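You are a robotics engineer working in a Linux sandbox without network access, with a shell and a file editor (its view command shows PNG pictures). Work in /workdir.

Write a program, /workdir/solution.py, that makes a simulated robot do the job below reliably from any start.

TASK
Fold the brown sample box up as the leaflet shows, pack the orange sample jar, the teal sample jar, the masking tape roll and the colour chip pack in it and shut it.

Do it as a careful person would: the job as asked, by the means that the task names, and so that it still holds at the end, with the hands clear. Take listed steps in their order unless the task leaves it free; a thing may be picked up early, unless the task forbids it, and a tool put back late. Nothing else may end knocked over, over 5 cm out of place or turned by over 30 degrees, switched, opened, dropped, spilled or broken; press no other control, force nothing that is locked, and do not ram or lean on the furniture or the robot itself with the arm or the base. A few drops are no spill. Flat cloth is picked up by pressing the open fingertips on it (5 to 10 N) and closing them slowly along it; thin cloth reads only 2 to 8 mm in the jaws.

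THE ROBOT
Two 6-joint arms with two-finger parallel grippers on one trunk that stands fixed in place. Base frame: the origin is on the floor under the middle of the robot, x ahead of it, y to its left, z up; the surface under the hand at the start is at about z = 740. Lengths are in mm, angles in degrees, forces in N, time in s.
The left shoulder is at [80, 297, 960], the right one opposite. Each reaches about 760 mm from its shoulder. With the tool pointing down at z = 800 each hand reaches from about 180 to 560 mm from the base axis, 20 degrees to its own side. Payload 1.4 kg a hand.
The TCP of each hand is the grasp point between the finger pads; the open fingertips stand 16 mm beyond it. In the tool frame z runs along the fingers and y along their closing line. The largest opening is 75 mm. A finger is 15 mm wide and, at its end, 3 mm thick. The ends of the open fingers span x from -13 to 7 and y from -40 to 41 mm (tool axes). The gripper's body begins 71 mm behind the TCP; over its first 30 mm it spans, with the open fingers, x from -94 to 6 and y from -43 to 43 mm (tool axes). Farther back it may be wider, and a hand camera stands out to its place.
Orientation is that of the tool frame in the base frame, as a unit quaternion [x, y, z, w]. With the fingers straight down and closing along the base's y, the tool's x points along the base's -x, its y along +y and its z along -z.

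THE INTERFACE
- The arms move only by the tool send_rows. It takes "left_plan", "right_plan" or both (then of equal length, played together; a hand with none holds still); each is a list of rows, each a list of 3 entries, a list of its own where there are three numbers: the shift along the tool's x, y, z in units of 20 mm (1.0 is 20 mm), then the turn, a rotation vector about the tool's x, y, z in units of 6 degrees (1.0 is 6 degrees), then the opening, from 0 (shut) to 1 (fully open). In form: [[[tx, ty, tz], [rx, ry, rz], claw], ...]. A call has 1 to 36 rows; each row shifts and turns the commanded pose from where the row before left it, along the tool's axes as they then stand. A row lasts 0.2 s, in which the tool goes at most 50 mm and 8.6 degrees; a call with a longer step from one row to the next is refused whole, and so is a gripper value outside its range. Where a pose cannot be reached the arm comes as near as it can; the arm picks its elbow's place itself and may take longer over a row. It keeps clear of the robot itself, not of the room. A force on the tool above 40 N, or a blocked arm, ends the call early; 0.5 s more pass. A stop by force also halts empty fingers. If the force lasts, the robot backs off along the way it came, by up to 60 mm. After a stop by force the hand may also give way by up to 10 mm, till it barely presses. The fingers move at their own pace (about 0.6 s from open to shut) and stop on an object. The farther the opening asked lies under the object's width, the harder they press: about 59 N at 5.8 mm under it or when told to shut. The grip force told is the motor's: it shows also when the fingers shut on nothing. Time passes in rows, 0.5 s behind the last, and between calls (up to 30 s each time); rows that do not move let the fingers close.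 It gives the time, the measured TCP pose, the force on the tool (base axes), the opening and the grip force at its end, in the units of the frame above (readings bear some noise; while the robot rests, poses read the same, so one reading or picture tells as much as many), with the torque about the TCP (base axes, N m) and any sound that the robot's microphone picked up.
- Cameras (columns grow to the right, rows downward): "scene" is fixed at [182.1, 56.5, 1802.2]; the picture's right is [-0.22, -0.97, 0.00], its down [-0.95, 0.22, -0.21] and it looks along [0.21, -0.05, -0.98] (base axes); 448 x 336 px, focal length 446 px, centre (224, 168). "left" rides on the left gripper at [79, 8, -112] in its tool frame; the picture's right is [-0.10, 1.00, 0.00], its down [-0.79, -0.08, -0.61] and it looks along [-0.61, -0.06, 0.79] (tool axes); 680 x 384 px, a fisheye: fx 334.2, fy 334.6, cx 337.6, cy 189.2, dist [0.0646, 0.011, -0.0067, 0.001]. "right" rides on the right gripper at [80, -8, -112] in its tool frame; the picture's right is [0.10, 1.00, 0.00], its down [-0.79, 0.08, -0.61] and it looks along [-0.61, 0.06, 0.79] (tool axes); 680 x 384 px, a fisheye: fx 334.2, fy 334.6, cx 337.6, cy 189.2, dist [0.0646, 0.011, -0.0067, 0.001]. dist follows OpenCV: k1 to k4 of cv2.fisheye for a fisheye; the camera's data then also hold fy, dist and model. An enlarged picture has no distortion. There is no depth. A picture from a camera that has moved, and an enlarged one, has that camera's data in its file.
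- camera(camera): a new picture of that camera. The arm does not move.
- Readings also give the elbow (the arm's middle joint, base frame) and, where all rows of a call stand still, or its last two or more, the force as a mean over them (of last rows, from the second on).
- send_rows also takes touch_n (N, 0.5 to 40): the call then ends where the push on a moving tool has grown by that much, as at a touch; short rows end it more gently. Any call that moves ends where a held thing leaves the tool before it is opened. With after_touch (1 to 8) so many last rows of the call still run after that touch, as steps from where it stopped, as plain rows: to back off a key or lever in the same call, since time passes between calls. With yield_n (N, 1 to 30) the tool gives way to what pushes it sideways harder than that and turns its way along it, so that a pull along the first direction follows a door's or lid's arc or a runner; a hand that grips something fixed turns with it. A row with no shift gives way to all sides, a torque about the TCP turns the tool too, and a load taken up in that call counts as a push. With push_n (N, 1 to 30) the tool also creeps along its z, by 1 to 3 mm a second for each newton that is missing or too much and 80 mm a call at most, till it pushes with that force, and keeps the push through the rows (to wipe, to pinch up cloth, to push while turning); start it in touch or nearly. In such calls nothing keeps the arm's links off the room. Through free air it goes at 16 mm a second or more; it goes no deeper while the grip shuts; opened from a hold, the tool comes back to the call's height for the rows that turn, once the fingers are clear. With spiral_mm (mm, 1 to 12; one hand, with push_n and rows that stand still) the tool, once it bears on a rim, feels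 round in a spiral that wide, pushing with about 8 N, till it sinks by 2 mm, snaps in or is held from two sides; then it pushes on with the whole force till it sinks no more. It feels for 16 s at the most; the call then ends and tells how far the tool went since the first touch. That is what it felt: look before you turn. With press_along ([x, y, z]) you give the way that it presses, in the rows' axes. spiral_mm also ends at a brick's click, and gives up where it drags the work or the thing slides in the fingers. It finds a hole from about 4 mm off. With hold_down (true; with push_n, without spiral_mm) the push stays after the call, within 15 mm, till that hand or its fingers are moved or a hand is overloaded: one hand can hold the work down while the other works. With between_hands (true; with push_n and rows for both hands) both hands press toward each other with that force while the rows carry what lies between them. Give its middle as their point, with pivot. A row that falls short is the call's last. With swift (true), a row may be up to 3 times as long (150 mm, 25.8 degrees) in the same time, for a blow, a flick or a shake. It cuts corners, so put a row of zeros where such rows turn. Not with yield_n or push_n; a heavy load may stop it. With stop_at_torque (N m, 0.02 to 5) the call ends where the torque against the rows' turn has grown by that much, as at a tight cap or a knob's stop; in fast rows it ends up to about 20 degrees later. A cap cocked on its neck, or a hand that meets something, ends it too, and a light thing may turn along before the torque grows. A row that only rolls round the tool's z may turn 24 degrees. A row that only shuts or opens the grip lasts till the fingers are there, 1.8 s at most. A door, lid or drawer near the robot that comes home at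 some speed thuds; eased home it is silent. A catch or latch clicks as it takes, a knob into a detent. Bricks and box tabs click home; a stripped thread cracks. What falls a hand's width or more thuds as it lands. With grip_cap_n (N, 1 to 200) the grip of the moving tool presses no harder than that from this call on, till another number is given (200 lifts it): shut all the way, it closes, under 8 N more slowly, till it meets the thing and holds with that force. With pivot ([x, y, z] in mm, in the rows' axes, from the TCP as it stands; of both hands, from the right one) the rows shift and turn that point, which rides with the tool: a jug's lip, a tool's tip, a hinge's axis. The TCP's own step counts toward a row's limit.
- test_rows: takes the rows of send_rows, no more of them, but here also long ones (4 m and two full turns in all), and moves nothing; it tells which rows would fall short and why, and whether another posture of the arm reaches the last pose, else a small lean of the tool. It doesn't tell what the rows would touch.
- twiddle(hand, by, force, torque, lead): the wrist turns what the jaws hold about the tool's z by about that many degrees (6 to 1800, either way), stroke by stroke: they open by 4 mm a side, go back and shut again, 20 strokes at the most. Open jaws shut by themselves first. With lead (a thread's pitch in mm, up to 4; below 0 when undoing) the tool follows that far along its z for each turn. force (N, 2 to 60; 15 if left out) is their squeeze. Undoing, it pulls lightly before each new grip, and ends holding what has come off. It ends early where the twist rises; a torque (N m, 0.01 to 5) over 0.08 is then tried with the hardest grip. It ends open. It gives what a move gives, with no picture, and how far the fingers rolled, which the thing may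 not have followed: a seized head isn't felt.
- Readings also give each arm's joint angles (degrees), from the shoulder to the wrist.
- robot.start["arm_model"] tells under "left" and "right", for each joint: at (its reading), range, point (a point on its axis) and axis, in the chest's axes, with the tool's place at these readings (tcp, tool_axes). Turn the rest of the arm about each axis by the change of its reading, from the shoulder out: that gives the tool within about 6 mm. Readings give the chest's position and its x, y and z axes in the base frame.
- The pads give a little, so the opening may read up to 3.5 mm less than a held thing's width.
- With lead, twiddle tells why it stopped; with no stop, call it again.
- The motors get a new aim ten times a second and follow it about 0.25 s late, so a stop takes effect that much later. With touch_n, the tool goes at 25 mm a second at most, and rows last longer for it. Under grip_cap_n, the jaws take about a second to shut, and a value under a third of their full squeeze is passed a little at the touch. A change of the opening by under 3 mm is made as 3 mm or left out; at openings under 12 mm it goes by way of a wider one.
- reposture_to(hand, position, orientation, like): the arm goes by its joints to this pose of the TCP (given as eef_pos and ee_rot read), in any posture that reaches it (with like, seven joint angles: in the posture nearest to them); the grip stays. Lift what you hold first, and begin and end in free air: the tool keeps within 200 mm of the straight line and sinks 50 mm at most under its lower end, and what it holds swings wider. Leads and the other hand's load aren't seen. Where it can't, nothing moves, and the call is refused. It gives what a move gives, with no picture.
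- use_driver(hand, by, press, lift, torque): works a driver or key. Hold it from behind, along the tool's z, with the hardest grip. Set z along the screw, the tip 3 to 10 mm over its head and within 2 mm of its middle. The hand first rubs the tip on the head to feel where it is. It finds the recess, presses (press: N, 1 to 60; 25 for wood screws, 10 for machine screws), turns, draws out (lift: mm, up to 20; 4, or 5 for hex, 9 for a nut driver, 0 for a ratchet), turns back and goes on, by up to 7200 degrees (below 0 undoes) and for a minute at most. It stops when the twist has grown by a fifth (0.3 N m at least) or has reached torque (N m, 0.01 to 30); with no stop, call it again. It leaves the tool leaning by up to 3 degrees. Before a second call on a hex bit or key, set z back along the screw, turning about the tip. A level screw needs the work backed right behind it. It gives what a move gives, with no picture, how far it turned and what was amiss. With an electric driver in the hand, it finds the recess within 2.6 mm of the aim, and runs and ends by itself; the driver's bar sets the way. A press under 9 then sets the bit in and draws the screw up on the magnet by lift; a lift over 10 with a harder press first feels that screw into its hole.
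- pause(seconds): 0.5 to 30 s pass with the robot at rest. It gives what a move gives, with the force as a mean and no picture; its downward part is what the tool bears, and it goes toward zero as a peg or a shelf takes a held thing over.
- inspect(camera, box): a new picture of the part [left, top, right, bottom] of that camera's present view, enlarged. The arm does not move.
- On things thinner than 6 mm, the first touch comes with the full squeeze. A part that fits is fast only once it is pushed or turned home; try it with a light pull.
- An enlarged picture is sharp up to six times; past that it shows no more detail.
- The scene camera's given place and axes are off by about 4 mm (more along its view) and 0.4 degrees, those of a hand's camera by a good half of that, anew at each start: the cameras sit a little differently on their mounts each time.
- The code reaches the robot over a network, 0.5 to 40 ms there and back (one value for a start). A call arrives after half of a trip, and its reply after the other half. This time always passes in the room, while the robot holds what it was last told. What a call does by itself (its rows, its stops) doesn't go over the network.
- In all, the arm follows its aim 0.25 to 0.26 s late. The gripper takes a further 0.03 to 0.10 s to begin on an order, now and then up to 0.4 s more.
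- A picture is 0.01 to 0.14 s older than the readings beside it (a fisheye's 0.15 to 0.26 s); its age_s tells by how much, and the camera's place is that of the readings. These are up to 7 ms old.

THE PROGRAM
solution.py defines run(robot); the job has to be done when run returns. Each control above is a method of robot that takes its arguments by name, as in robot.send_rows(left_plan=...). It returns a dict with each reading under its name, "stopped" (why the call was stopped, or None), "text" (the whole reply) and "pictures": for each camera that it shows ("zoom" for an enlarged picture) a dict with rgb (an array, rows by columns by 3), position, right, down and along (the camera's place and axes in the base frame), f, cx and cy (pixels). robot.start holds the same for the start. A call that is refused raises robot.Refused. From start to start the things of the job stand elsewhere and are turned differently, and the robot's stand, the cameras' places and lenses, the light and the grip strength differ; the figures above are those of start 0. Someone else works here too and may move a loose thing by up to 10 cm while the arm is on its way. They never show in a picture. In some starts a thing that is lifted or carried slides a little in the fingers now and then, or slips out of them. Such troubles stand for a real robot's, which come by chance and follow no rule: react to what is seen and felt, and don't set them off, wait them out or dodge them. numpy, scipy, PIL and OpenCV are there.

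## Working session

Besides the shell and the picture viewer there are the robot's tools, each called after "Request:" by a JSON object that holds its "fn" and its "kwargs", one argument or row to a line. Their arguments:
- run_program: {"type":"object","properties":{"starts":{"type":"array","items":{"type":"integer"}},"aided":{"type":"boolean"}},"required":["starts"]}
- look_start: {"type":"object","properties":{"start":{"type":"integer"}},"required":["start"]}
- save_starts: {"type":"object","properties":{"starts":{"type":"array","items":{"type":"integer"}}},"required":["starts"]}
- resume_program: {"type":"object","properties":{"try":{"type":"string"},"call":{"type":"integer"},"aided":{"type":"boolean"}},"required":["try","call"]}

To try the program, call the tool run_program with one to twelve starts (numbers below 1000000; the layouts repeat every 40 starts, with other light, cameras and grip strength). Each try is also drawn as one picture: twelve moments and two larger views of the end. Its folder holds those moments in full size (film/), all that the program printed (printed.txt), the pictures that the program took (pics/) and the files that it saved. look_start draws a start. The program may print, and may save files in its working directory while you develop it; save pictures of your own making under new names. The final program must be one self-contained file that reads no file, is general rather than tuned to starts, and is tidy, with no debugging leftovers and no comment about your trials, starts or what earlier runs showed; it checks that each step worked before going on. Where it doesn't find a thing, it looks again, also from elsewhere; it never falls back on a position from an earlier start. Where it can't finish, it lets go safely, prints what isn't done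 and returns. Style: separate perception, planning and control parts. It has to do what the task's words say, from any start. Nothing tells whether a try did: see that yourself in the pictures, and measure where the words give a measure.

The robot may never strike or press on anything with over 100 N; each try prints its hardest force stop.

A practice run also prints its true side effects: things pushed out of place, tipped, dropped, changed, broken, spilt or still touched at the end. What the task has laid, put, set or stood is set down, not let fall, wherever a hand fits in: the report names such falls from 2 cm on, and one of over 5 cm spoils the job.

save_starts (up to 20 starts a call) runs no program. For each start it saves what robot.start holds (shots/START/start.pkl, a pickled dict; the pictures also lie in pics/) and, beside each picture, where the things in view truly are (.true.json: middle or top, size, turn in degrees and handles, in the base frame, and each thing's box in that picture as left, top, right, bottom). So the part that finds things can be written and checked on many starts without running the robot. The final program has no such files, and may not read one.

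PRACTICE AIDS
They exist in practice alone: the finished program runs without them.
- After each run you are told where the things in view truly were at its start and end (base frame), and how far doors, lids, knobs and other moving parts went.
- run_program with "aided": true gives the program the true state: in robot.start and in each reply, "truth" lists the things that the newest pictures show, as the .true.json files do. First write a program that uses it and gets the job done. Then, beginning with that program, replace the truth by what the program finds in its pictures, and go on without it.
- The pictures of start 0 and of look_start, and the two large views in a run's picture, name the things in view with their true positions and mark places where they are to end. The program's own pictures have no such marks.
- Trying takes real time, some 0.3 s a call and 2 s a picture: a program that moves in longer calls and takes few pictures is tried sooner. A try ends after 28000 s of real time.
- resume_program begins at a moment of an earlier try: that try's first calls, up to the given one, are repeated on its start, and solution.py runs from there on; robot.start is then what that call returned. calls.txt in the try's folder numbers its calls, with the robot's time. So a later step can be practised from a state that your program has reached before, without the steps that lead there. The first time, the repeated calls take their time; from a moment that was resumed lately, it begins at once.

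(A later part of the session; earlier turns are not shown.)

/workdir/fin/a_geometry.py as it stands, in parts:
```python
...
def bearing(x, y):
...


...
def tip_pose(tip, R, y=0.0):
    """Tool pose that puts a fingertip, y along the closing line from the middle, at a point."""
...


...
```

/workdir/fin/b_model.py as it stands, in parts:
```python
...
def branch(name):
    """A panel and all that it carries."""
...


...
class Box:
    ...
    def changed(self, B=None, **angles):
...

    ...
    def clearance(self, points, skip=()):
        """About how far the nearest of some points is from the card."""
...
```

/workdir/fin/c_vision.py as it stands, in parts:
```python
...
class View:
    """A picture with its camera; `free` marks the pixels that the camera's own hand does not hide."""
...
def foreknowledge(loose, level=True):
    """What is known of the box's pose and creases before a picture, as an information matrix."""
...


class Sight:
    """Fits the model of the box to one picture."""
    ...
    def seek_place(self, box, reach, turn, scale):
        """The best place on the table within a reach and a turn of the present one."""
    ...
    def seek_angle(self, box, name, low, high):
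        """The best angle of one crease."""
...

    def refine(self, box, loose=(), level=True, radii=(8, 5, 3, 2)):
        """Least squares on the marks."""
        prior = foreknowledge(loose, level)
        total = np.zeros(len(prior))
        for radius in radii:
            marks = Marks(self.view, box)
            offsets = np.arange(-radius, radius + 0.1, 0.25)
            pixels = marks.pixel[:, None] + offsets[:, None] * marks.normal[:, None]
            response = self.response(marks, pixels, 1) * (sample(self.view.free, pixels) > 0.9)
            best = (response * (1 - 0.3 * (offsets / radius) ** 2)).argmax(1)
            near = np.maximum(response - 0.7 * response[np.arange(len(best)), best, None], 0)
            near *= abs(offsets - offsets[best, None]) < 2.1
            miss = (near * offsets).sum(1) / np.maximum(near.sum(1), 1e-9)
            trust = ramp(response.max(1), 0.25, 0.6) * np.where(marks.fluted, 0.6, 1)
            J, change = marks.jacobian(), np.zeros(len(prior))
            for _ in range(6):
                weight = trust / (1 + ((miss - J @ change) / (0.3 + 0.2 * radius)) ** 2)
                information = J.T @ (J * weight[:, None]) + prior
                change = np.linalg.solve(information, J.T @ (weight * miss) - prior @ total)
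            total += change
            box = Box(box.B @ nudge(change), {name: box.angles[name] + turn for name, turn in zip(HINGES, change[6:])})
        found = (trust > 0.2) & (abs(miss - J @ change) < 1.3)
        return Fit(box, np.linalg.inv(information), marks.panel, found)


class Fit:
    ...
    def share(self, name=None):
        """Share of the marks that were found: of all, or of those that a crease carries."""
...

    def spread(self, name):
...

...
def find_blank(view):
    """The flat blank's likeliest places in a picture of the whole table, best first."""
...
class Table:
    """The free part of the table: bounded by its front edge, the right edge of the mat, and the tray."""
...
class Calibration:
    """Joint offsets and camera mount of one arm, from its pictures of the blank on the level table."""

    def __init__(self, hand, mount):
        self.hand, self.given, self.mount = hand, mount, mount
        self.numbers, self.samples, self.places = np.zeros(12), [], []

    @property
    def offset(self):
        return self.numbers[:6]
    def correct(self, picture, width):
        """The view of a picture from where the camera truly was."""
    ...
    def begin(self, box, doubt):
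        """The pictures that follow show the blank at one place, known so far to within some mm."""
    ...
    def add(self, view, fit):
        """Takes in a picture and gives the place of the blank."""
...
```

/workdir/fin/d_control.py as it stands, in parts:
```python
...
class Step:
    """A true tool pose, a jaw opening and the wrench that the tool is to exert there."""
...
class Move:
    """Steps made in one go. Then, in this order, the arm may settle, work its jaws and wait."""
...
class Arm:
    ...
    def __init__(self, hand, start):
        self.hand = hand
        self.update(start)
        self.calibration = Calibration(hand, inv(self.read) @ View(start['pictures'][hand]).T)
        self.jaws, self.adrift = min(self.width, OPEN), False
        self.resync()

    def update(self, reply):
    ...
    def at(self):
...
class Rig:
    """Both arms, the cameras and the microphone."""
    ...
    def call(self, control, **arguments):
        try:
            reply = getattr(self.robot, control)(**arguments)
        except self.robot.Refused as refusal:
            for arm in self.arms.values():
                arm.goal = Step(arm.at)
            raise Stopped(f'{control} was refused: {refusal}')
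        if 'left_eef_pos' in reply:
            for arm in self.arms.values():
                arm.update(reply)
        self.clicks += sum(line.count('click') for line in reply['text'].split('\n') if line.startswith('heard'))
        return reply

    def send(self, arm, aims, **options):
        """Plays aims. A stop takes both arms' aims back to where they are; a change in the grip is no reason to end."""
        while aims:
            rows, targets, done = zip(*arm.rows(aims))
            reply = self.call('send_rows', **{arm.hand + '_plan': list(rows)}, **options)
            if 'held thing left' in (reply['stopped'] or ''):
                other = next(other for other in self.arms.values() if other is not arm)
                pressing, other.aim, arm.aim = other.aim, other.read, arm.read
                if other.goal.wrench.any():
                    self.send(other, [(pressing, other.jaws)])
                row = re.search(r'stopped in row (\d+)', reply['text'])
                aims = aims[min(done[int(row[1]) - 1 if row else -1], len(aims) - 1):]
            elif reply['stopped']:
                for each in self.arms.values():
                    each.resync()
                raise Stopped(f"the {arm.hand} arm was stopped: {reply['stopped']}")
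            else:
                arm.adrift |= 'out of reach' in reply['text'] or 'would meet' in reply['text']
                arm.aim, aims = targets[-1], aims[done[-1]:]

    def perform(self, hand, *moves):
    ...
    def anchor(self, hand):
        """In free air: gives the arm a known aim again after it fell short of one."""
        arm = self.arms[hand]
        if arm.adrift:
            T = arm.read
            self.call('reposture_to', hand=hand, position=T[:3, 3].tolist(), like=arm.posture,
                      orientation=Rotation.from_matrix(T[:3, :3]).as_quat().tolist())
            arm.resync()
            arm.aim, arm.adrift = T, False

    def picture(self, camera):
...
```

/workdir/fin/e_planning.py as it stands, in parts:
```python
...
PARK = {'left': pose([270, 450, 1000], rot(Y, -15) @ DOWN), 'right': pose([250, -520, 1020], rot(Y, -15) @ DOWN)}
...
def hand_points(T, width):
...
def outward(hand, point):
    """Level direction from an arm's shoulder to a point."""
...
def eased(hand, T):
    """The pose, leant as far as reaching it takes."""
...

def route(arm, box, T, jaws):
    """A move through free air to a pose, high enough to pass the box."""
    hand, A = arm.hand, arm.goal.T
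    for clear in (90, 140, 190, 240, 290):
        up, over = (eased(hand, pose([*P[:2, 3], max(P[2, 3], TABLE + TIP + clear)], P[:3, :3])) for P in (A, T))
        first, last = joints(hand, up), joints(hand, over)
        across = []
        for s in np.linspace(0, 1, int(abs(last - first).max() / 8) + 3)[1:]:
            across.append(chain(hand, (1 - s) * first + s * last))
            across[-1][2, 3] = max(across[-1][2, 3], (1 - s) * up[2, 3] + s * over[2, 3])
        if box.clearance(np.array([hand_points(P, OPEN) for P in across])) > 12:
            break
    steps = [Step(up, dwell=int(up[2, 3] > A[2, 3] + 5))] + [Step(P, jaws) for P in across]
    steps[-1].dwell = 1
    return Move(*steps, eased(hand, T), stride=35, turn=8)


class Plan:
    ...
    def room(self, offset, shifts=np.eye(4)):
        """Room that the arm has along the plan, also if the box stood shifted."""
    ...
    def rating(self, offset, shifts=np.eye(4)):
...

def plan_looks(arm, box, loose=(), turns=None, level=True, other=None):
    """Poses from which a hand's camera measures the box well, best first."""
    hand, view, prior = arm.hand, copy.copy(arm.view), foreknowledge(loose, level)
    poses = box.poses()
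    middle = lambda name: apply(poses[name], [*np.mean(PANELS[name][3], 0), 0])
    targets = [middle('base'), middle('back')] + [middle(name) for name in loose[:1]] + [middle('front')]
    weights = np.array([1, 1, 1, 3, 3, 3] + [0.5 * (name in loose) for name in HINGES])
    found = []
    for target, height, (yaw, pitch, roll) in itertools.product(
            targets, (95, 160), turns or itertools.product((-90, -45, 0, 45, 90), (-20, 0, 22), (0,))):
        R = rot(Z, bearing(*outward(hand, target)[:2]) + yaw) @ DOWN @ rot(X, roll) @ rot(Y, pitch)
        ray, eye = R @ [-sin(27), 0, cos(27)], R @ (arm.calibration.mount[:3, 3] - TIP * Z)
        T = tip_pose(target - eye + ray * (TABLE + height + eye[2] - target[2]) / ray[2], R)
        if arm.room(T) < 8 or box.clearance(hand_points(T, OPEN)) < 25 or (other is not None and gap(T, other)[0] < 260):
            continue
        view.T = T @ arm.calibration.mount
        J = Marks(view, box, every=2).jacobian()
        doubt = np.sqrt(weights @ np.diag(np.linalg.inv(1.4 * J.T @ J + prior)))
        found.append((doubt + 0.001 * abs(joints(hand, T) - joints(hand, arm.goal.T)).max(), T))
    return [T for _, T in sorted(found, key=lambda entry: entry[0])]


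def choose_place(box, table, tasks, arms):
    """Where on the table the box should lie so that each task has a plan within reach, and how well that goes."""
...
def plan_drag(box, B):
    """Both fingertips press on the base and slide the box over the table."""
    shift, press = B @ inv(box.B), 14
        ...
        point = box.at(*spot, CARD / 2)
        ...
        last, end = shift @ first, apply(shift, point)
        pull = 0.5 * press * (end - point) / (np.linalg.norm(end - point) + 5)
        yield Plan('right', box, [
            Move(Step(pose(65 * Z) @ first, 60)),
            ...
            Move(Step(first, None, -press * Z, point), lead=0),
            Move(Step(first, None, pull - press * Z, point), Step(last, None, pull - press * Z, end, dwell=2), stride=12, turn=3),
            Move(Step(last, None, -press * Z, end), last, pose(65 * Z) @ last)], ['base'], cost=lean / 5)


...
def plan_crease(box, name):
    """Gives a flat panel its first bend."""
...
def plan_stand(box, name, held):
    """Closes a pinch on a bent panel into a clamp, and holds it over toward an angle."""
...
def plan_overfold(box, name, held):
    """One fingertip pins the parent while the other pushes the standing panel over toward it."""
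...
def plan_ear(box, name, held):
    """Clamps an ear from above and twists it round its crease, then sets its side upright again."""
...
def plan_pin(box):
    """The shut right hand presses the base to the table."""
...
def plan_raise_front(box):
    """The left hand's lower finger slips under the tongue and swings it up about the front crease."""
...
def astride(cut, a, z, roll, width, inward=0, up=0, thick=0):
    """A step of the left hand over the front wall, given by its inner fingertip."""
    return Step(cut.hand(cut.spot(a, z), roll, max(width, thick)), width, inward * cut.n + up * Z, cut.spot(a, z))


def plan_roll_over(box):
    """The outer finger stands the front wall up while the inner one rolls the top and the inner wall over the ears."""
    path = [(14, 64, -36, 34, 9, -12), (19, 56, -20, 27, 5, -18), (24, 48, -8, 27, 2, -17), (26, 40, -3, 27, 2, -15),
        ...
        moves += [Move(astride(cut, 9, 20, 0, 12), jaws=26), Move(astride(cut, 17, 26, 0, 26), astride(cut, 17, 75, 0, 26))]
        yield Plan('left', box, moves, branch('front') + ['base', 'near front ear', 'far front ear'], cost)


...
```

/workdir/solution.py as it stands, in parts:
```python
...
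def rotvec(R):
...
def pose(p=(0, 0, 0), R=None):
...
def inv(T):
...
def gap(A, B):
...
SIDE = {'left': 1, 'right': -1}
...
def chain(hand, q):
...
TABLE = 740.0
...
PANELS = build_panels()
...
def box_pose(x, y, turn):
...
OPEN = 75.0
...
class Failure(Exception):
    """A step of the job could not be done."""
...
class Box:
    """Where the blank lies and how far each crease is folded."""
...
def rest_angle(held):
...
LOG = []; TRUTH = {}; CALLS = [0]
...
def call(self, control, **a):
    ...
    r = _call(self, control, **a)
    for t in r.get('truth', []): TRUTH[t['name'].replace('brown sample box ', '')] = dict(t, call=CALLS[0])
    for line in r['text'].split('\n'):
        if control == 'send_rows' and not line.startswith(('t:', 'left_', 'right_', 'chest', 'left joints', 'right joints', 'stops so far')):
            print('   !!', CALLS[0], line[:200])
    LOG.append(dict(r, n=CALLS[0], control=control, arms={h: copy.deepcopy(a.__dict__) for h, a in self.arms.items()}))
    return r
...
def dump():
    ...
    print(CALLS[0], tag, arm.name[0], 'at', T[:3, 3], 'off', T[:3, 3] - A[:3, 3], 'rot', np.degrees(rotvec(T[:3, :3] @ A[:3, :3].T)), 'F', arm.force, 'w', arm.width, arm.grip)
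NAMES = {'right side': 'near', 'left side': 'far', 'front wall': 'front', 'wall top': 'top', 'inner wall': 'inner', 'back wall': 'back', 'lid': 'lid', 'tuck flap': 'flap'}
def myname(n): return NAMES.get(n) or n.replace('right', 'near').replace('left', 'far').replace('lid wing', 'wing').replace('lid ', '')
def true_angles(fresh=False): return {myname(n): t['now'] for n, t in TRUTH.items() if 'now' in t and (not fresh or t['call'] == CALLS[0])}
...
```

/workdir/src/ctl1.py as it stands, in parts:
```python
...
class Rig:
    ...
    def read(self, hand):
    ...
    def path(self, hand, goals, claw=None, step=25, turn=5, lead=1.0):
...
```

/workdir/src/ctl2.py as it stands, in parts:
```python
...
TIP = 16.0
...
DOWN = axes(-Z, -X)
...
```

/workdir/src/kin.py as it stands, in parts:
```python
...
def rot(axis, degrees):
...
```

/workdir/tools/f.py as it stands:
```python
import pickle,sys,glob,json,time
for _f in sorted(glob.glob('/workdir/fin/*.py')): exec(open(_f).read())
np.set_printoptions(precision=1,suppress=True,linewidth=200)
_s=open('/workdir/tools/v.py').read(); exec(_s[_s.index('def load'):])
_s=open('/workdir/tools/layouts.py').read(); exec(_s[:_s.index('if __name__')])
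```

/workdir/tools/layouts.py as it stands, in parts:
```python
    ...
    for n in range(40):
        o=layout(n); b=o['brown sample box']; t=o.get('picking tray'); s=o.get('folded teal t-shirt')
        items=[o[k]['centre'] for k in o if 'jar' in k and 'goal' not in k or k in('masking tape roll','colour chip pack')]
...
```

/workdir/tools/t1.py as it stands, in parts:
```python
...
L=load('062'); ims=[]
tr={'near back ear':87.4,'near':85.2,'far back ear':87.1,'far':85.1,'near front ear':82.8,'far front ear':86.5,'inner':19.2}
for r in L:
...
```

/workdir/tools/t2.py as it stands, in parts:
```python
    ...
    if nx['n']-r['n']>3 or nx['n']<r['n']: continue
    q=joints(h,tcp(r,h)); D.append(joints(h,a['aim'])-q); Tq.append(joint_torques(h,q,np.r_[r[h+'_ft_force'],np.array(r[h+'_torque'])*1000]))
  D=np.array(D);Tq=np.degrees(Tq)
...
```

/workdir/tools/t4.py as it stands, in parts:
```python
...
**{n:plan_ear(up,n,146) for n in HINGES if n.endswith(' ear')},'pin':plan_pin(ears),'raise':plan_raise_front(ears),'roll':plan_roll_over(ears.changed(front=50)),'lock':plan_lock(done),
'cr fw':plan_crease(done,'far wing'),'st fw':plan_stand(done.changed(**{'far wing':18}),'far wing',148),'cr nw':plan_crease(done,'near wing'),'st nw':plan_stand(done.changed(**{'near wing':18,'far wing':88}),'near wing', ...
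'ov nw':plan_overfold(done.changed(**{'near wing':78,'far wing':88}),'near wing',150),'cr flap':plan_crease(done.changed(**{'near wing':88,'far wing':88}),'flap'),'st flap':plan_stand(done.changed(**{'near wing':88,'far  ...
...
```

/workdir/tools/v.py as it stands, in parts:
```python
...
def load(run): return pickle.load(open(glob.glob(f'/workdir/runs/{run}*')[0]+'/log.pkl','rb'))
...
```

```bash
cd /workdir && python3 - <<'E'
s=open('fin/c_vision.py').read()
s=s.replace('''    def refine(self, box''','''    def locate(self, box, loose, ranges, wide):
        """Finds the box near where it is expected; `ranges` gives creases that may be anywhere between two angles."""
        if wide:
            box = self.seek_place(box, 120, 30, 12)
        box = self.seek_place(box, 18, 6, 5)
        for name, (low, high) in ranges.items():
            box = self.seek_angle(box, name, low, high)
        return self.refine(box, loose)

    def locate_flat(self, box, wide):
        """Finds the flat blank when the camera's height and tilt are in doubt too."""
        if wide:
            box = self.seek_place(box, 120, 20, 14)
        return self.refine(self.seek_place(box, 25, 6, 7), level=False, radii=(24, 16, 10, 6, 4, 3, 2))

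    def refine(self, box''')
open('fin/c_vision.py','w').write(s)
s=open('fin/d_control.py').read()
s=s.replace('''        self.jaws, self.adrift = min(self.width, OPEN), False
''','''        self.view = self.calibration.correct(start['pictures'][hand], OPEN)
        self.jaws, self.adrift = min(self.width, OPEN), False
''')
open('fin/d_control.py','w').write(s)
s=open('fin/e_planning.py').read()
s=s.replace("def route(arm, box, T, jaws):","def route(arm, box, T, jaws, settle):").replace("return Move(*steps, eased(hand, T), stride=35, turn=8)","return Move(*steps, Step(eased(hand, T), dwell=1), stride=35, turn=8, settle=settle)")
s=s.replace("def plan_looks(arm, box, loose=(), turns=None, level=True, other=None):","def plan_looks(arm, box, other, loose=(), turns=None, heights=(95, 160)):")
s=s.replace("foreknowledge(loose, level)\n    poses","foreknowledge(loose, level=turns is None)\n    poses")
s=s.replace("targets, (95, 160), turns or","targets, heights, turns or")
s=s.replace("(other is not None and gap(T, other)[0] < 260)","gap(T, other.goal.T)[0] < 260")
open('fin/e_planning.py','w').write(s)
E
cat > fin/f_job.py <<'E'


# ---------------------------------------------------------------- the job

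EARS = ('near front ear', 'far front ear', 'near back ear', 'far back ear')
ROUGH_TURNS = ((0, 0, 0), (55, 0, 20), (-55, 0, -20), (0, -25, 0), (0, 20, 0))
FINE_TURNS = ((0, 0, 35), (0, 0, -35), (90, 0, -30), (-90, 0, 30), (90, 15, 20), (-90, 15, -20), (20, -20, 0))


class Job:
    def __init__(self, robot):
        self.rig = Rig(robot)
        self.arms = self.rig.arms
        self.scene = View(robot.start['pictures']['scene'])
        self.box = self.table = None

    # ------------------------------------------------------------ moving and looking

    def other(self, hand):
        return self.arms['left' if hand == 'right' else 'right']

    def go(self, hand, T, jaws=OPEN, settle=0):
        self.rig.perform(hand, route(self.arms[hand], self.box, T, jaws, settle))
        self.rig.anchor(hand)

    def park(self, hand):
        if gap(self.arms[hand].goal.T, PARK[hand])[0] > 30:
            self.go(hand, PARK[hand])

    def withdraw(self, hand):
        """Stops pressing, lets go and backs away."""
        arm = self.arms[hand]
        T = arm.at
        self.rig.perform(hand, Move(T, lead=0, jaws=min(arm.width + 20, OPEN)),
                         Move(eased(hand, pose(30 * Z) @ T @ pose(-40 * Z)), stride=15))

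    def best(self, plans):
        return max(plans, key=lambda plan: plan.rating(self.arms[plan.hand].calibration.offset))

    def act(self, planner, *arguments):
        """Carries out the best of a planner's plans; false if the arm was stopped on the way."""
        plan = self.best(planner(self.box, *arguments))
        if plan.room(self.arms[plan.hand].calibration.offset) < -2:
            raise Failure(f'the {plan.hand} arm cannot reach the box where it lies')
        try:
            self.go(plan.hand, plan.steps[0].T, plan.steps[0].jaws, settle=2)
            self.rig.perform(plan.hand, *plan.moves)
        except Stopped:
            self.withdraw(plan.hand)
            return False
        return True

    def observe(self, hand, *loose, **ranges):
        """Measures the box's place and its loose creases, from elsewhere if the first picture does not tell."""
        arm, used = self.arms[hand], []
        loose = list(dict.fromkeys([*ranges, *loose]))
        for attempt in range(4):
            if attempt == 2 and not self.other(hand).goal.wrench.any():
                self.overlook()
            looks = plan_looks(arm, self.box, self.other(hand), loose)
            looks = [T for T in looks if all(gap(T, U)[1] > 35 for U in used)] or looks
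            if not looks:
                break
            used.append(looks[0])
            self.go(hand, looks[0])
            sight = Sight(self.rig.look(hand))
            fit = sight.locate(self.box, loose, ranges, False)
            if fit.share() < 0.7:
                fit = max(fit, sight.locate(self.box, loose, ranges, True), key=lambda fit: fit.found.sum())
            if fit.firm:
                angles = {name: fit.box.angles[name] for name in loose if fit.spread(name) < 4}
                self.box = self.box.changed(box_pose(*fit.box.place), **angles)
                if all(fit.spread(name) < 2.5 and fit.share(name) > 0.4 for name in ranges):
                    return
        raise Failure('the box could not be made out')

    def overlook(self):
        """Finds the box anew with the scene camera."""
        for hand in SIDE:
            self.park(hand)
        self.scene = View(self.rig.picture('scene'))
        sight = Sight(self.scene)
        self.box = sight.seek_place(sight.seek_place(self.box, 200, 50, 4), 15, 5, 1.5)

    def calibrate(self, hand, turns, doubt):
        """Looks at the flat blank with the wrist turned in several ways."""
        arm, views = self.arms[hand], []
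        calibration = arm.calibration
        calibration.begin(self.box, doubt)
        for turn in turns:
            known = len(calibration.samples)
            for T in plan_looks(arm, self.box, self.other(hand), turns=[turn], heights=(95, 130) if known > 1 else (160,))[:1]:
                self.go(hand, T)
                views.append(self.rig.look(hand))
                sight = Sight(views[-1])
                fit = sight.locate_flat(self.box, known < 2)
                if fit.share() < 0.6:
                    fit = sight.locate_flat(self.box, known >= 2)
                if fit.share() > 0.6:
                    if known > 2 and gap(fit.box.B, self.box.B)[0] > 20:
                        calibration.begin(fit.box, 20)
                    self.box = calibration.add(views[-1], fit)
                    arm.goal = Step(arm.at)
        for view in views:
            view.T = chain(hand, view.q + calibration.offset) @ calibration.mount
        return views

    def make_room(self, forecast):
        """Slides the box to where the arms can do all that a forecast lists."""
        for _ in range(4):
            B, gain, _ = choose_place(self.box, self.table, [list(plans) for plans in forecast(self.box)], self.arms)
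            if gain < 3:
                return
            self.act(plan_drag, B)
            self.box = self.box.changed(B)
            self.observe('right')

    # ------------------------------------------------------------ the steps

    def survey(self):
        self.box = find_blank(self.scene)[0]
        self.park('left')
        views = self.calibrate('right', ROUGH_TURNS, 12)
        if len(self.arms['right'].calibration.samples) < 3:
            for hand in SIDE:
                self.park(hand)
            self.box = find_blank(View(self.rig.picture('scene')))[0]
            views += self.calibrate('right', ROUGH_TURNS, 12)
        self.park('right')
        self.table = Table(views + [self.scene, View(self.rig.picture('scene'))])
        self.make_room(forecast_walls)
        self.calibrate('right', FINE_TURNS, 5)
        self.park('right')
        self.calibrate('left', ROUGH_TURNS + FINE_TURNS[:4], 2)
        self.park('left')
        if min(len(arm.calibration.samples) for arm in self.arms.values()) < 4:
            raise Failure('the blank could not be made out')
        self.observe('right')

    def stand(self, name, least, held):
        """Folds a panel that lies on the table until it rests at an angle."""
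        for _ in range(7):
            angle = self.box.angles[name]
            if angle >= least:
                return
            if angle < 12:
                self.act(plan_crease, name)
                expected = 18
            elif angle < 45:
                self.act(plan_stand, name, held)
                expected = rest_angle(held) - 5
            else:
                self.act(plan_overfold, name, held)
                expected, held = rest_angle(held), held + 4
            self.box = self.box.changed(**{name: expected})
            self.observe('right', *branch(name), **{name: (-4, 112)})
        raise Failure(f'the {name} panel would not stay up')

    def fold_sides(self):
        for side in ('far', 'near'):
            self.stand(side, 86, 148)

    def fold_ears(self):
        for _ in range(4):
            if self.box.angles['inner'] < 12:
                self.act(plan_crease, 'inner')
                self.box = self.box.changed(inner=19)
                self.observe('right', inner=(-4, 48))
        for ear in EARS:
            held = 146
            for _ in range(4):
                if self.box.angles[ear] < 80:
                    self.act(plan_ear, ear, held)
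                    self.box, held = self.box.changed(**{ear: rest_angle(held)}), held + 3
                    self.observe('right', *branch(PANELS[ear][0]), **{ear: (-44, 120)})
            if self.box.angles[ear] < 75:
                raise Failure(f'the {ear} would not stay in')

    def raise_front(self):
        self.act(plan_pin)
        self.observe('left')
        for _ in range(3):
            self.act(plan_raise_front)
            self.box = self.box.changed(front=49)
            self.observe('left', 'inner', *EARS[:2], front=(-4, 100))
            if self.box.angles['front'] > 35:
                return
        raise Failure('the front wall would not stay up')

    def lock_front(self):
        if self.best(plan_roll_over(self.box)).rating(self.arms['left'].calibration.offset) < 5:
            self.withdraw('right')
            self.park('left')
            self.make_room(forecast_front)
            self.act(plan_pin)
            self.observe('left')
        clicks = self.rig.clicks
        self.act(plan_roll_over)
        self.box = self.box.changed(front=90, top=72, inner=104)
        self.observe('left', 'front', 'top', 'inner')
        for _ in range(3):
            if self.rig.clicks < clicks + 2:
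                self.act(plan_lock)
        if self.rig.clicks < clicks + 2:
            raise Failure('the front wall did not lock')
        self.box = self.box.changed(front=90, top=80, inner=100, near=90, far=90, **dict.fromkeys(EARS[:2], 90))
        self.withdraw('right')
        self.park('left')
        self.observe('right')

    def fold_wings(self):
        self.make_room(forecast_wings)
        for wing in ('far wing', 'near wing'):
            self.stand(wing, 85, 149)

    def fold_flap(self):
        self.stand('flap', 48, 100)

    def steps(self):
        return [(self.survey, 'finding the blank'), (self.fold_sides, 'folding the sides up'),
                (self.fold_ears, 'folding the ears in'), (self.raise_front, 'raising the front wall'),
                (self.lock_front, 'locking the front wall'), (self.fold_wings, 'folding the wings'),
                (self.fold_flap, 'folding the tuck flap')]

    def let_go(self):
        for hand, arm in self.arms.items():
            try:
                if arm.at[2, 3] < TABLE + 100 or arm.goal.wrench.any():
                    self.withdraw(hand)
                self.park(hand)
            except Stopped:
                pass


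def run(robot):
    job = Job(robot)
    steps = job.steps()
    for index, (step, _) in enumerate(steps):
        try:
            step()
        except Failure as failure:
            print(f'Stopped because {failure}. Not done: ' + ', '.join(name for _, name in steps[index:]) + '.')
            break
    job.let_go()
E
cat >> fin/e_planning.py <<'E'


# ---------------------------------------------------------------- planning: what the arms will have to reach

def forecast_walls(box):
    up = box.changed(near=89, far=89)
    return [plan_crease(box, 'near'), plan_crease(box, 'far'), plan_stand(box.changed(far=18), 'far', 148),
            plan_overfold(up.changed(near=78), 'near', 148), plan_crease(up, 'inner'), plan_raise_front(up),
            *(plan_ear(up, ear, 146) for ear in EARS)]


def forecast_front(box):
    return [plan_pin(box), plan_roll_over(box)]


def forecast_wings(box):
    up = box.changed(**{'near wing': 88, 'far wing': 88})
    return [plan_crease(box, 'near wing'), plan_crease(box, 'far wing'),
            plan_stand(box.changed(**{'far wing': 18}), 'far wing', 149),
            plan_overfold(up.changed(**{'near wing': 78}), 'near wing', 149),
            plan_crease(up, 'flap'), plan_stand(up.changed(flap=18), 'flap', 100)]
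E
mkdir -p dev; cat > dev/hook.py <<'E'


# ======================= DEV HOOK (not part of the final program)
import pickle, glob, os, time, traceback
np.set_printoptions(precision=1, suppress=True, linewidth=220)
TRUTH = {}; CALLS = [0]; LOG = []; NOW = [0.0]; CUR = {}; FITS = []
_NAMES = {'right side': 'near', 'left side': 'far', 'front wall': 'front', 'wall top': 'top', 'inner wall': 'inner', 'back wall': 'back', 'lid': 'lid', 'tuck flap': 'flap'}
def myname(n): return _NAMES.get(n) or n.replace('right', 'near').replace('left', 'far').replace('lid wing', 'wing').replace('lid ', '')
def short(n): return ''.join(w[0] for w in n.split()) if ' ' in n else n
def true_angles(fresh=False): return {myname(n): t['now'] for n, t in TRUTH.items() if 'now' in t and (not fresh or t['call'] == CALLS[0])}
def true_box():
    b = TRUTH['brown sample box']; return box_pose(*b['centre'][:2], b['yaw'] - 180)
_call = Rig.call
def call(self, control, **a):
    CALLS[0] += 1
    r = _call(self, control, **a)
    NOW[0] = r.get('t', NOW[0])
    for t in r.get('truth', []): TRUTH[t['name'].replace('brown sample box ', '')] = dict(t, call=CALLS[0])
    if control in ('send_rows', 'reposture_to', 'pause'):
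        for line in r['text'].split('\n'):
            if not line.startswith(('t:', 'left_', 'right_', 'chest', 'left joints', 'right joints', 'stops so far', 'force')) and line.strip():
                print('   !!', CALLS[0], line[:170].replace('; the commanded pose is now the measured one', ''))
    LOG.append(dict(n=CALLS[0], control=control, t=NOW[0], text=r['text'], arms={h: dict(at=x.at, goal=x.goal.T, wrench=x.goal.wrench, width=x.width, aim=x.aim, read=x.read, force=r.get(h + '_ft_force')) for h, x in self.arms.items()}))
    return r
Rig.call = call
def freeze(o):
    if isinstance(o, dict): return {k: freeze(v) for k, v in o.items()}
    if isinstance(o, list): return [freeze(v) for v in o]
    if type(o).__name__ in globals() and hasattr(o, '__dict__') and not isinstance(o, type):
        return ('@', type(o).__name__, id(o), {k: freeze(v) for k, v in o.__dict__.items() if k != 'robot'})
    return o
def thaw(o, robot, seen):
    if isinstance(o, dict): return {k: thaw(v, robot, seen) for k, v in o.items()}
    if isinstance(o, list): return [thaw(v, robot, seen) for v in o]
    if isinstance(o, tuple) and len(o) == 4 and isinstance(o[0], str) and o[0] == '@':
        if o[2] not in seen:
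            c = globals()[o[1]]; x = seen[o[2]] = c.__new__(c); x.__dict__.update(thaw(o[3], robot, seen))
            if o[1] == 'Rig': x.robot = robot
        return seen[o[2]]
    return o
def checkpoint(job, index):
    print('== CK', CALLS[0], 't %.0f' % NOW[0], 'next', job.steps()[index][0].__name__ if index < len(job.steps()) else 'end', 'real %.0f' % (time.time() - T0))
    pickle.dump((freeze(job), TRUTH, CALLS[0], index), open('ck_%.1f_%d.pkl' % (NOW[0], CALLS[0]), 'wb'))
_look = Rig.look
def look(self, hand):
    v = _look(self, hand); CUR['view'] = v; CUR['n'] = CALLS[0]
    return v
Rig.look = look
def remember(kind, args, fit=None):
    v = CUR['view']
    FITS.append(dict(kind=kind, n=CUR['n'], view=freeze(v) if not FITS or FITS[-1]['n'] != CUR['n'] else None, args=freeze(list(args)), fit=freeze(fit), truth=(true_box(), true_angles()) if 'brown sample box' in TRUTH else None))
def errs(box):
    if 'brown sample box' not in TRUTH: return np.array(box.place)
    return np.array(box.place) - Box(true_box()).place
_locate = Sight.locate
def locate(self, box, loose, ranges, wide):
    fit = _locate(self, box, loose, ranges, wide); tr = true_angles(); remember('locate', (box, list(loose), dict(ranges), wide), fit)
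    print(CALLS[0], ' see' + 'W' * wide, '%.2f' % fit.share(), '' if fit.firm else 'WEAK', np.array(fit.box.place).round(), 'err', errs(fit.box),
          ' '.join('%s %.0f/%.0f(%.1f)' % (short(n), fit.box.angles[n], tr.get(n, np.nan), fit.spread(n)) for n in loose), ' '.join('sh %.2f' % fit.share(n) for n in ranges))
    return fit
Sight.locate = locate
_flat = Sight.locate_flat
def flat(self, box, wide):
    fit = _flat(self, box, wide); remember('flat', (box, wide), fit)
    E = inv(box.B) @ fit.box.B
    if fit.share() < 0.7 or VERBOSE: print(CALLS[0], ' flat' + 'W' * wide, '%.2f' % fit.share(), 'miss', E[:3, 3], rotvec(E[:3, :3]), 'sd', np.sqrt(np.diag(fit.covariance))[:6])
    return fit
Sight.locate_flat = flat
_cal = Job.calibrate
def cal(self, hand, *a):
    r = _cal(self, hand, *a); c = self.arms[hand].calibration
    print(CALLS[0], 'cal', hand, len(c.samples), c.numbers, 'err', errs(self.box)); return r
Job.calibrate = cal
_act = Job.act
def act(self, planner, *a):
    n = CALLS[0]; r = _act(self, planner, *a); p = CUR['plan']
    print('%d-%d' % (n, CALLS[0]), planner.__name__[5:], *[np.array(Box(x).place).round() if isinstance(x, np.ndarray) and x.shape == (4, 4) else x for x in a if not hasattr(x, '__dict__')], 'room %.0f cost %.0f' % (p.room(self.arms[p.hand].calibration.offset), p.cost + 2 * p.shortfall), '' if r else 'STOPPED')
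    return r
Job.act = act
_best = Job.best
def best(self, plans):
    CUR['plan'] = _best(self, plans); return CUR['plan']
Job.best = best
_table = Table.__init__
def table(self, views):
    pickle.dump(freeze(views), open('table.pkl', 'wb'))
    _table(self, views); t = TRUTH.get('picking tray')
    print('table edge', self.edge, 'right', self.right, 'tray', self.tray.mean(0), np.linalg.norm(self.tray[1:3] - self.tray[:2], axis=1), t and t['centre'])
Table.__init__ = table
VERBOSE = False; STOP = None; T0 = time.time(); EXTRA = None
def run(robot):
    first = 0
    if robot.start['t'] > 1:
        files = [f for f in glob.glob('/workdir/runs/*/ck_%.1f_*.pkl' % robot.start['t'])]
        for f in sorted(files, key=os.path.getmtime)[::-1]:
            o, t, n, first = pickle.load(open(f, 'rb')); job = thaw(o, robot, {})
            if np.linalg.norm(job.arms['right'].read[:3, 3] - robot.start['right_eef_pos']) + np.linalg.norm(job.arms['left'].read[:3, 3] - robot.start['left_eef_pos']) < 3: break
        else: print('NO CHECKPOINT', robot.start['t'], files); return
        TRUTH.update(t); CALLS[0] = n
    else:
        job = Job(robot)
        for t in robot.start.get('truth', []): TRUTH[t['name'].replace('brown sample box ', '')] = dict(t, call=0)
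    CUR['job'] = job
    try:
        if EXTRA: return EXTRA(job)
        for index, (step, name) in list(enumerate(job.steps()))[first:]:
            if step.__name__ == STOP: break
            step(); job.rig.call('pause', seconds=0.5); checkpoint(job, index + 1)
    except Failure as e: print('FAILED in', step.__name__ if not EXTRA else 'extra', e)
    except Exception: print(traceback.format_exc()[-1200:])
    finally:
        try:
            if not EXTRA and STOP is None: job.let_go()
        finally:
            pickle.dump(LOG, open('log.pkl', 'wb')); pickle.dump(FITS, open('fits.pkl', 'wb'))
            open('/workdir/tmp/last_%d.txt' % os.getpid(), 'w').write(os.getcwd()) if False else None
E
cat > m.sh <<'E'
#!/bin/bash
# m.sh [final] | m.sh 'python statements appended after the hook' [files]
cd /workdir
if [ "$1" = final ]; then cat fin/*.py > solution.py; else s="$1"; shift; (cat fin/*.py dev/hook.py "$@"; echo "$s") > solution.py; fi
python3 -m py_compile solution.py
E
chmod +x m.sh; ./m.sh "VERBOSE=True; STOP='fold_ears'"
```

```text
(no output)
```

Request:
{"fn": "run_program", "kwargs": {
  "starts": [4],
  "aided": true
}}

```text
start 4: the program ran to its end; ended at 114 s after 44 calls; force stops 0; side effects: none; picture: runs/063_start4/film.png
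truly, at the start (base frame, mm): brown sample box middle [468.0, -188.0, 741.0], turned 176.0 degrees; orange sample jar middle [374.0, 219.0, 759.0], turned -95.0 degrees; brown sample box inside top [468.0, -189.0, 743.0], turned 176.0 degrees; teal sample jar middle [368.0, 144.0, 759.0], turned -95.0 degrees; masking tape roll middle [464.0, 210.0, 753.0], turned 175.0 degrees; colour chip pack middle [457.0, 134.0, 753.0], turned -95.0 degrees; brown sample box right front ear middle [358.0, -68.0, 741.0], turned to -0.0 degrees (shut 90.0, open 0.0); picking tray middle [419.0, 177.0, 747.0], turned -95.0 degrees; brown sample box right side middle [350.0, -180.0, 741.0], turned to 0.0 degrees (shut 90.0, open 0.0); brown sample box front wall middle [476.0, -75.0, 741.0], turned to -0.0 degrees (shut 90.0, open 0.0); brown sample box wall top middle [478.0, -45.0, 741.0], turned to -0.0 degrees (shut 90.0, open 0.0); brown sample box right back ear middle [343.0, -292.0, 741.0], turned to 0.0 degrees (shut 90.0, open 0.0); brown sample box inner wall middle [480.0, -15.0, 741.0], turned to -0.0 degrees (shut 90.0, open 0.0); folded teal t-shirt middle [464.0, 428.0, 792.0], turned -90.0 degrees; folded teal t-shirt middle [477.0, 427.0, 771.0], turned -89.0 degrees; brown sample box back wall middle [461.0, -301.0, 741.0], turned to -0.0 degrees (shut 90.0, open 0.0)
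truly, at the end (base frame, mm): brown sample box middle [427.0, -201.0, 742.0], turned 180.0 degrees; orange sample jar middle [374.0, 219.0, 759.0], turned -95.0 degrees; brown sample box inside top [427.0, -202.0, 743.0], turned 180.0 degrees; teal sample jar middle [368.0, 144.0, 759.0], turned -95.0 degrees; masking tape roll middle [464.0, 210.0, 753.0], turned 175.0 degrees; colour chip pack middle [457.0, 134.0, 753.0], turned -95.0 degrees; folded teal t-shirt middle [464.0, 428.0, 792.0], turned -90.0 degrees; mini roller sleeve middle [317.0, -671.0, 770.0], turned -180.0 degrees; folded teal t-shirt middle [477.0, 427.0, 771.0], turned -89.0 degrees; brown sample box right lid wing middle [318.0, -425.0, 742.0], turned to 0.0 degrees (shut 90.0, open 0.0); folded teal t-shirt middle [468.0, 430.0, 750.0], turned -91.0 degrees; sanding block middle [407.0, -625.0, 758.0], turned -90.0 degrees; stencil brush middle [317.0, -729.0, 781.0], turned -180.0 degrees; brown sample box lid flap middle [425.0, -525.0, 741.0], turned to 0.0 degrees (shut 90.0, open 0.0); brown sample box lid middle [425.0, -422.0, 741.0], turned to 0.0 degrees (shut 90.0, open 0.0); brown sample box right back ear middle [308.0, -312.0, 742.0], turned to 0.0 degrees (shut 90.0, open 0.0)
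truly, parts that move: brown sample box right front ear turns from 90 (shut) to 0 (open) degrees: -0 at the start, -0 to -0 on the way, 0 at the end; brown sample box right side turns from 90 (shut) to 0 (open) degrees: 0 at the start, 0 to 0 on the way, 0 at the end; brown sample box front wall turns from 90 (shut) to 0 (open) degrees: -0 at the start, -0 to -0 on the way, 0 at the end; brown sample box wall top turns from 90 (shut) to 0 (open) degrees: -0 at the start, -0 to -0 on the way, -0 at the end; brown sample box right back ear turns from 90 (shut) to 0 (open) degrees: 0 at the start, 0 to 0 on the way, 0 at the end; brown sample box inner wall turns from 90 (shut) to 0 (open) degrees: -0 at the start, -0 to -0 on the way, -0 at the end; brown sample box back wall turns from 90 (shut) to 0 (open) degrees: -0 at the start, -0 to -0 on the way, -0 at the end; brown sample box right lid wing turns from 90 (shut) to 0 (open) degrees: 0 at the start, 0 to 0 on the way, 0 at the end
3  flatW 0.91 miss [-17.   -3.9  -2.4] [-0.4 -0.1  3.9] sd [0.2 0.3 0.5 0.2 0.2 0.1]
5  flatW 0.95 miss [5.8 1.3 4.5] [-0.3  0.  -0.1] sd [0.2 0.6 1.  0.3 0.4 0.2]
7  flat 0.91 miss [0.6 2.6 0.6] [ 0.3  0.4 -0.3] sd [0.2 0.4 0.5 0.2 0.2 0.1]
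9  flat 0.98 miss [-1.2 -1.7 -2. ] [-0.5 -0.1 -0.1] sd [0.2 0.3 0.4 0.2 0.1 0.1]
9 cal right 4 [-0.2 -0.3  0.5  0.1 -0.5  3.6  0.   2.3  0.8 -0.1  0.   0.1] err [-3.1  1.1 -0.1]
table edge 245.0 right -585.0 tray [422.8 176. ] [196.4 176.9] [419.0, 177.0, 747.0]
11-23 drag [ 410. -200.    5.] room 28 cost 0 
25  see 0.91  [ 422. -198.   -0.] err [-5.2  3.  -0.3]  
27  flat 0.93 miss [ 0.5 -1.9  2.4] [-0.2  0.3 -0.1] sd [0.1 0.3 0.5 0.3 0.2 0.1]
29  flat 0.97 miss [-4.2 -1.9 -2. ] [-0.3  0.9  0. ] sd [0.3 0.3 0.5 0.2 0.2 0.1]
31  flat 0.93 miss [2.  0.2 1.2] [ 0.6 -0.4  0.2] sd [0.4 0.5 0.7 0.3 0.4 0.2]
34  flat 0.89 miss [2.6 2.2 0.9] [ 0.2  0.1 -0.4] sd [0.1 0.3 0.5 0.4 0.3 0. ]
36  flat 0.98 miss [-0.3 -1.3 -1.5] [-0.4 -0.  -0. ] sd [0.2 0.3 0.5 0.2 0.2 0.1]
36 cal right 9 [-0.  -0.3  0.7 -0.2 -0.7  3.5 -0.1  3.1  1.2 -0.2  0.   0.1] err [-4.2  3.  -0.4]
39  flatW 0.90 miss [  1.9 -10.5   9.7] [-2.4  1.2  2. ] sd [0.3 0.2 0.6 0.2 0.2 0.1]
41  flatW 0.87 miss [3.6 4.5 1.3] [ 0.8 -0.5 -0.3] sd [0.3 0.3 0.8 0.4 0.3 0.1]
43  flat 0.90 miss [1.3 1.2 1.3] [-0.4  0.1  0.4] sd [0.1 0.3 0.5 0.2 0.2 0.1]
43 cal left 3 [ 0.4  0.5 -0.1  0.9  1.7 -2.2  0.5  1.9  1.2 -0.2  0.1  0.1] err [-3.8  2.9 -0.5]
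FAILED in survey the blank could not be made out
```

```bash
cd /workdir && python3 - <<'E'
s=open('fin/e_planning.py').read()
a=s.index("    found = []\n    for target, height"); b=s.index("        view.T = T @ arm.calibration.mount")
s=s[:a]+'''
    def aimed(target, height, yaw, pitch, roll, lean):
        R = rot(Z, bearing(*outward(hand, target)[:2])) @ rot(Y, -lean) @ rot(Z, yaw) @ DOWN @ rot(X, roll) @ rot(Y, pitch)
        ray, eye = R @ [-sin(27), 0, cos(27)], R @ (arm.calibration.mount[:3, 3] - TIP * Z)
        return tip_pose(target - eye + ray * (TABLE + height + eye[2] - target[2]) / min(ray[2], -0.3), R)

    found = []
    for target, height, turn in itertools.product(
            targets, heights, turns or itertools.product((-90, -45, 0, 45, 90), (-20, 0, 22), (0,))):
        T = next((T for T in (aimed(target, height, *turn, lean) for lean in (0, 12, 24, 36, -12)) if arm.room(T) > 6), None)
        if T is None or box.clearance(hand_points(T, OPEN)) < 25 or gap(T, other.goal.T)[0] < 260:
            continue
'''+s[b:]
s=s.replace("        pull = 0.5 * press * (end - point) / (np.linalg.norm(end - point) + 5)\n",
"""        slide = np.r_[end - point, 30 * np.radians(bearing(*shift[:2, 0]))]
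        slide *= 0.62 * press / (np.linalg.norm(slide) + 3)
        pushed = lambda T, at, dwell=0: Step(T, None, slide[:3] - press * Z, at, 30 * slide[3] * Z, dwell)
""").replace("Move(Step(first, None, pull - press * Z, point), Step(last, None, pull - press * Z, end, dwell=2), stride=12, turn=3)","Move(pushed(first, point), pushed(last, end, 2), stride=12, turn=3)")
open('fin/e_planning.py','w').write(s)
s=open('dev/hook.py').read()
s=s.replace("TRUTH = {};","""import builtins
def print(*a):
    line = ' '.join(str(x) for x in a)
    open('dev.txt', 'a').write(line + '\\n')
    if LOUD or line.startswith(('FAILED', 'Traceback', 'NO CHECK', 'Stopped')): builtins.print(line)
LOUD = False
TRUTH = {};""",1)
s=s.replace("            open('/workdir/tmp/last_%d.txt' % os.getpid(), 'w').write(os.getcwd()) if False else None\n","")
open('dev/hook.py','w').write(s)
E
./m.sh "VERBOSE=True; STOP='fold_wings'"
```

```text
(no output)
```

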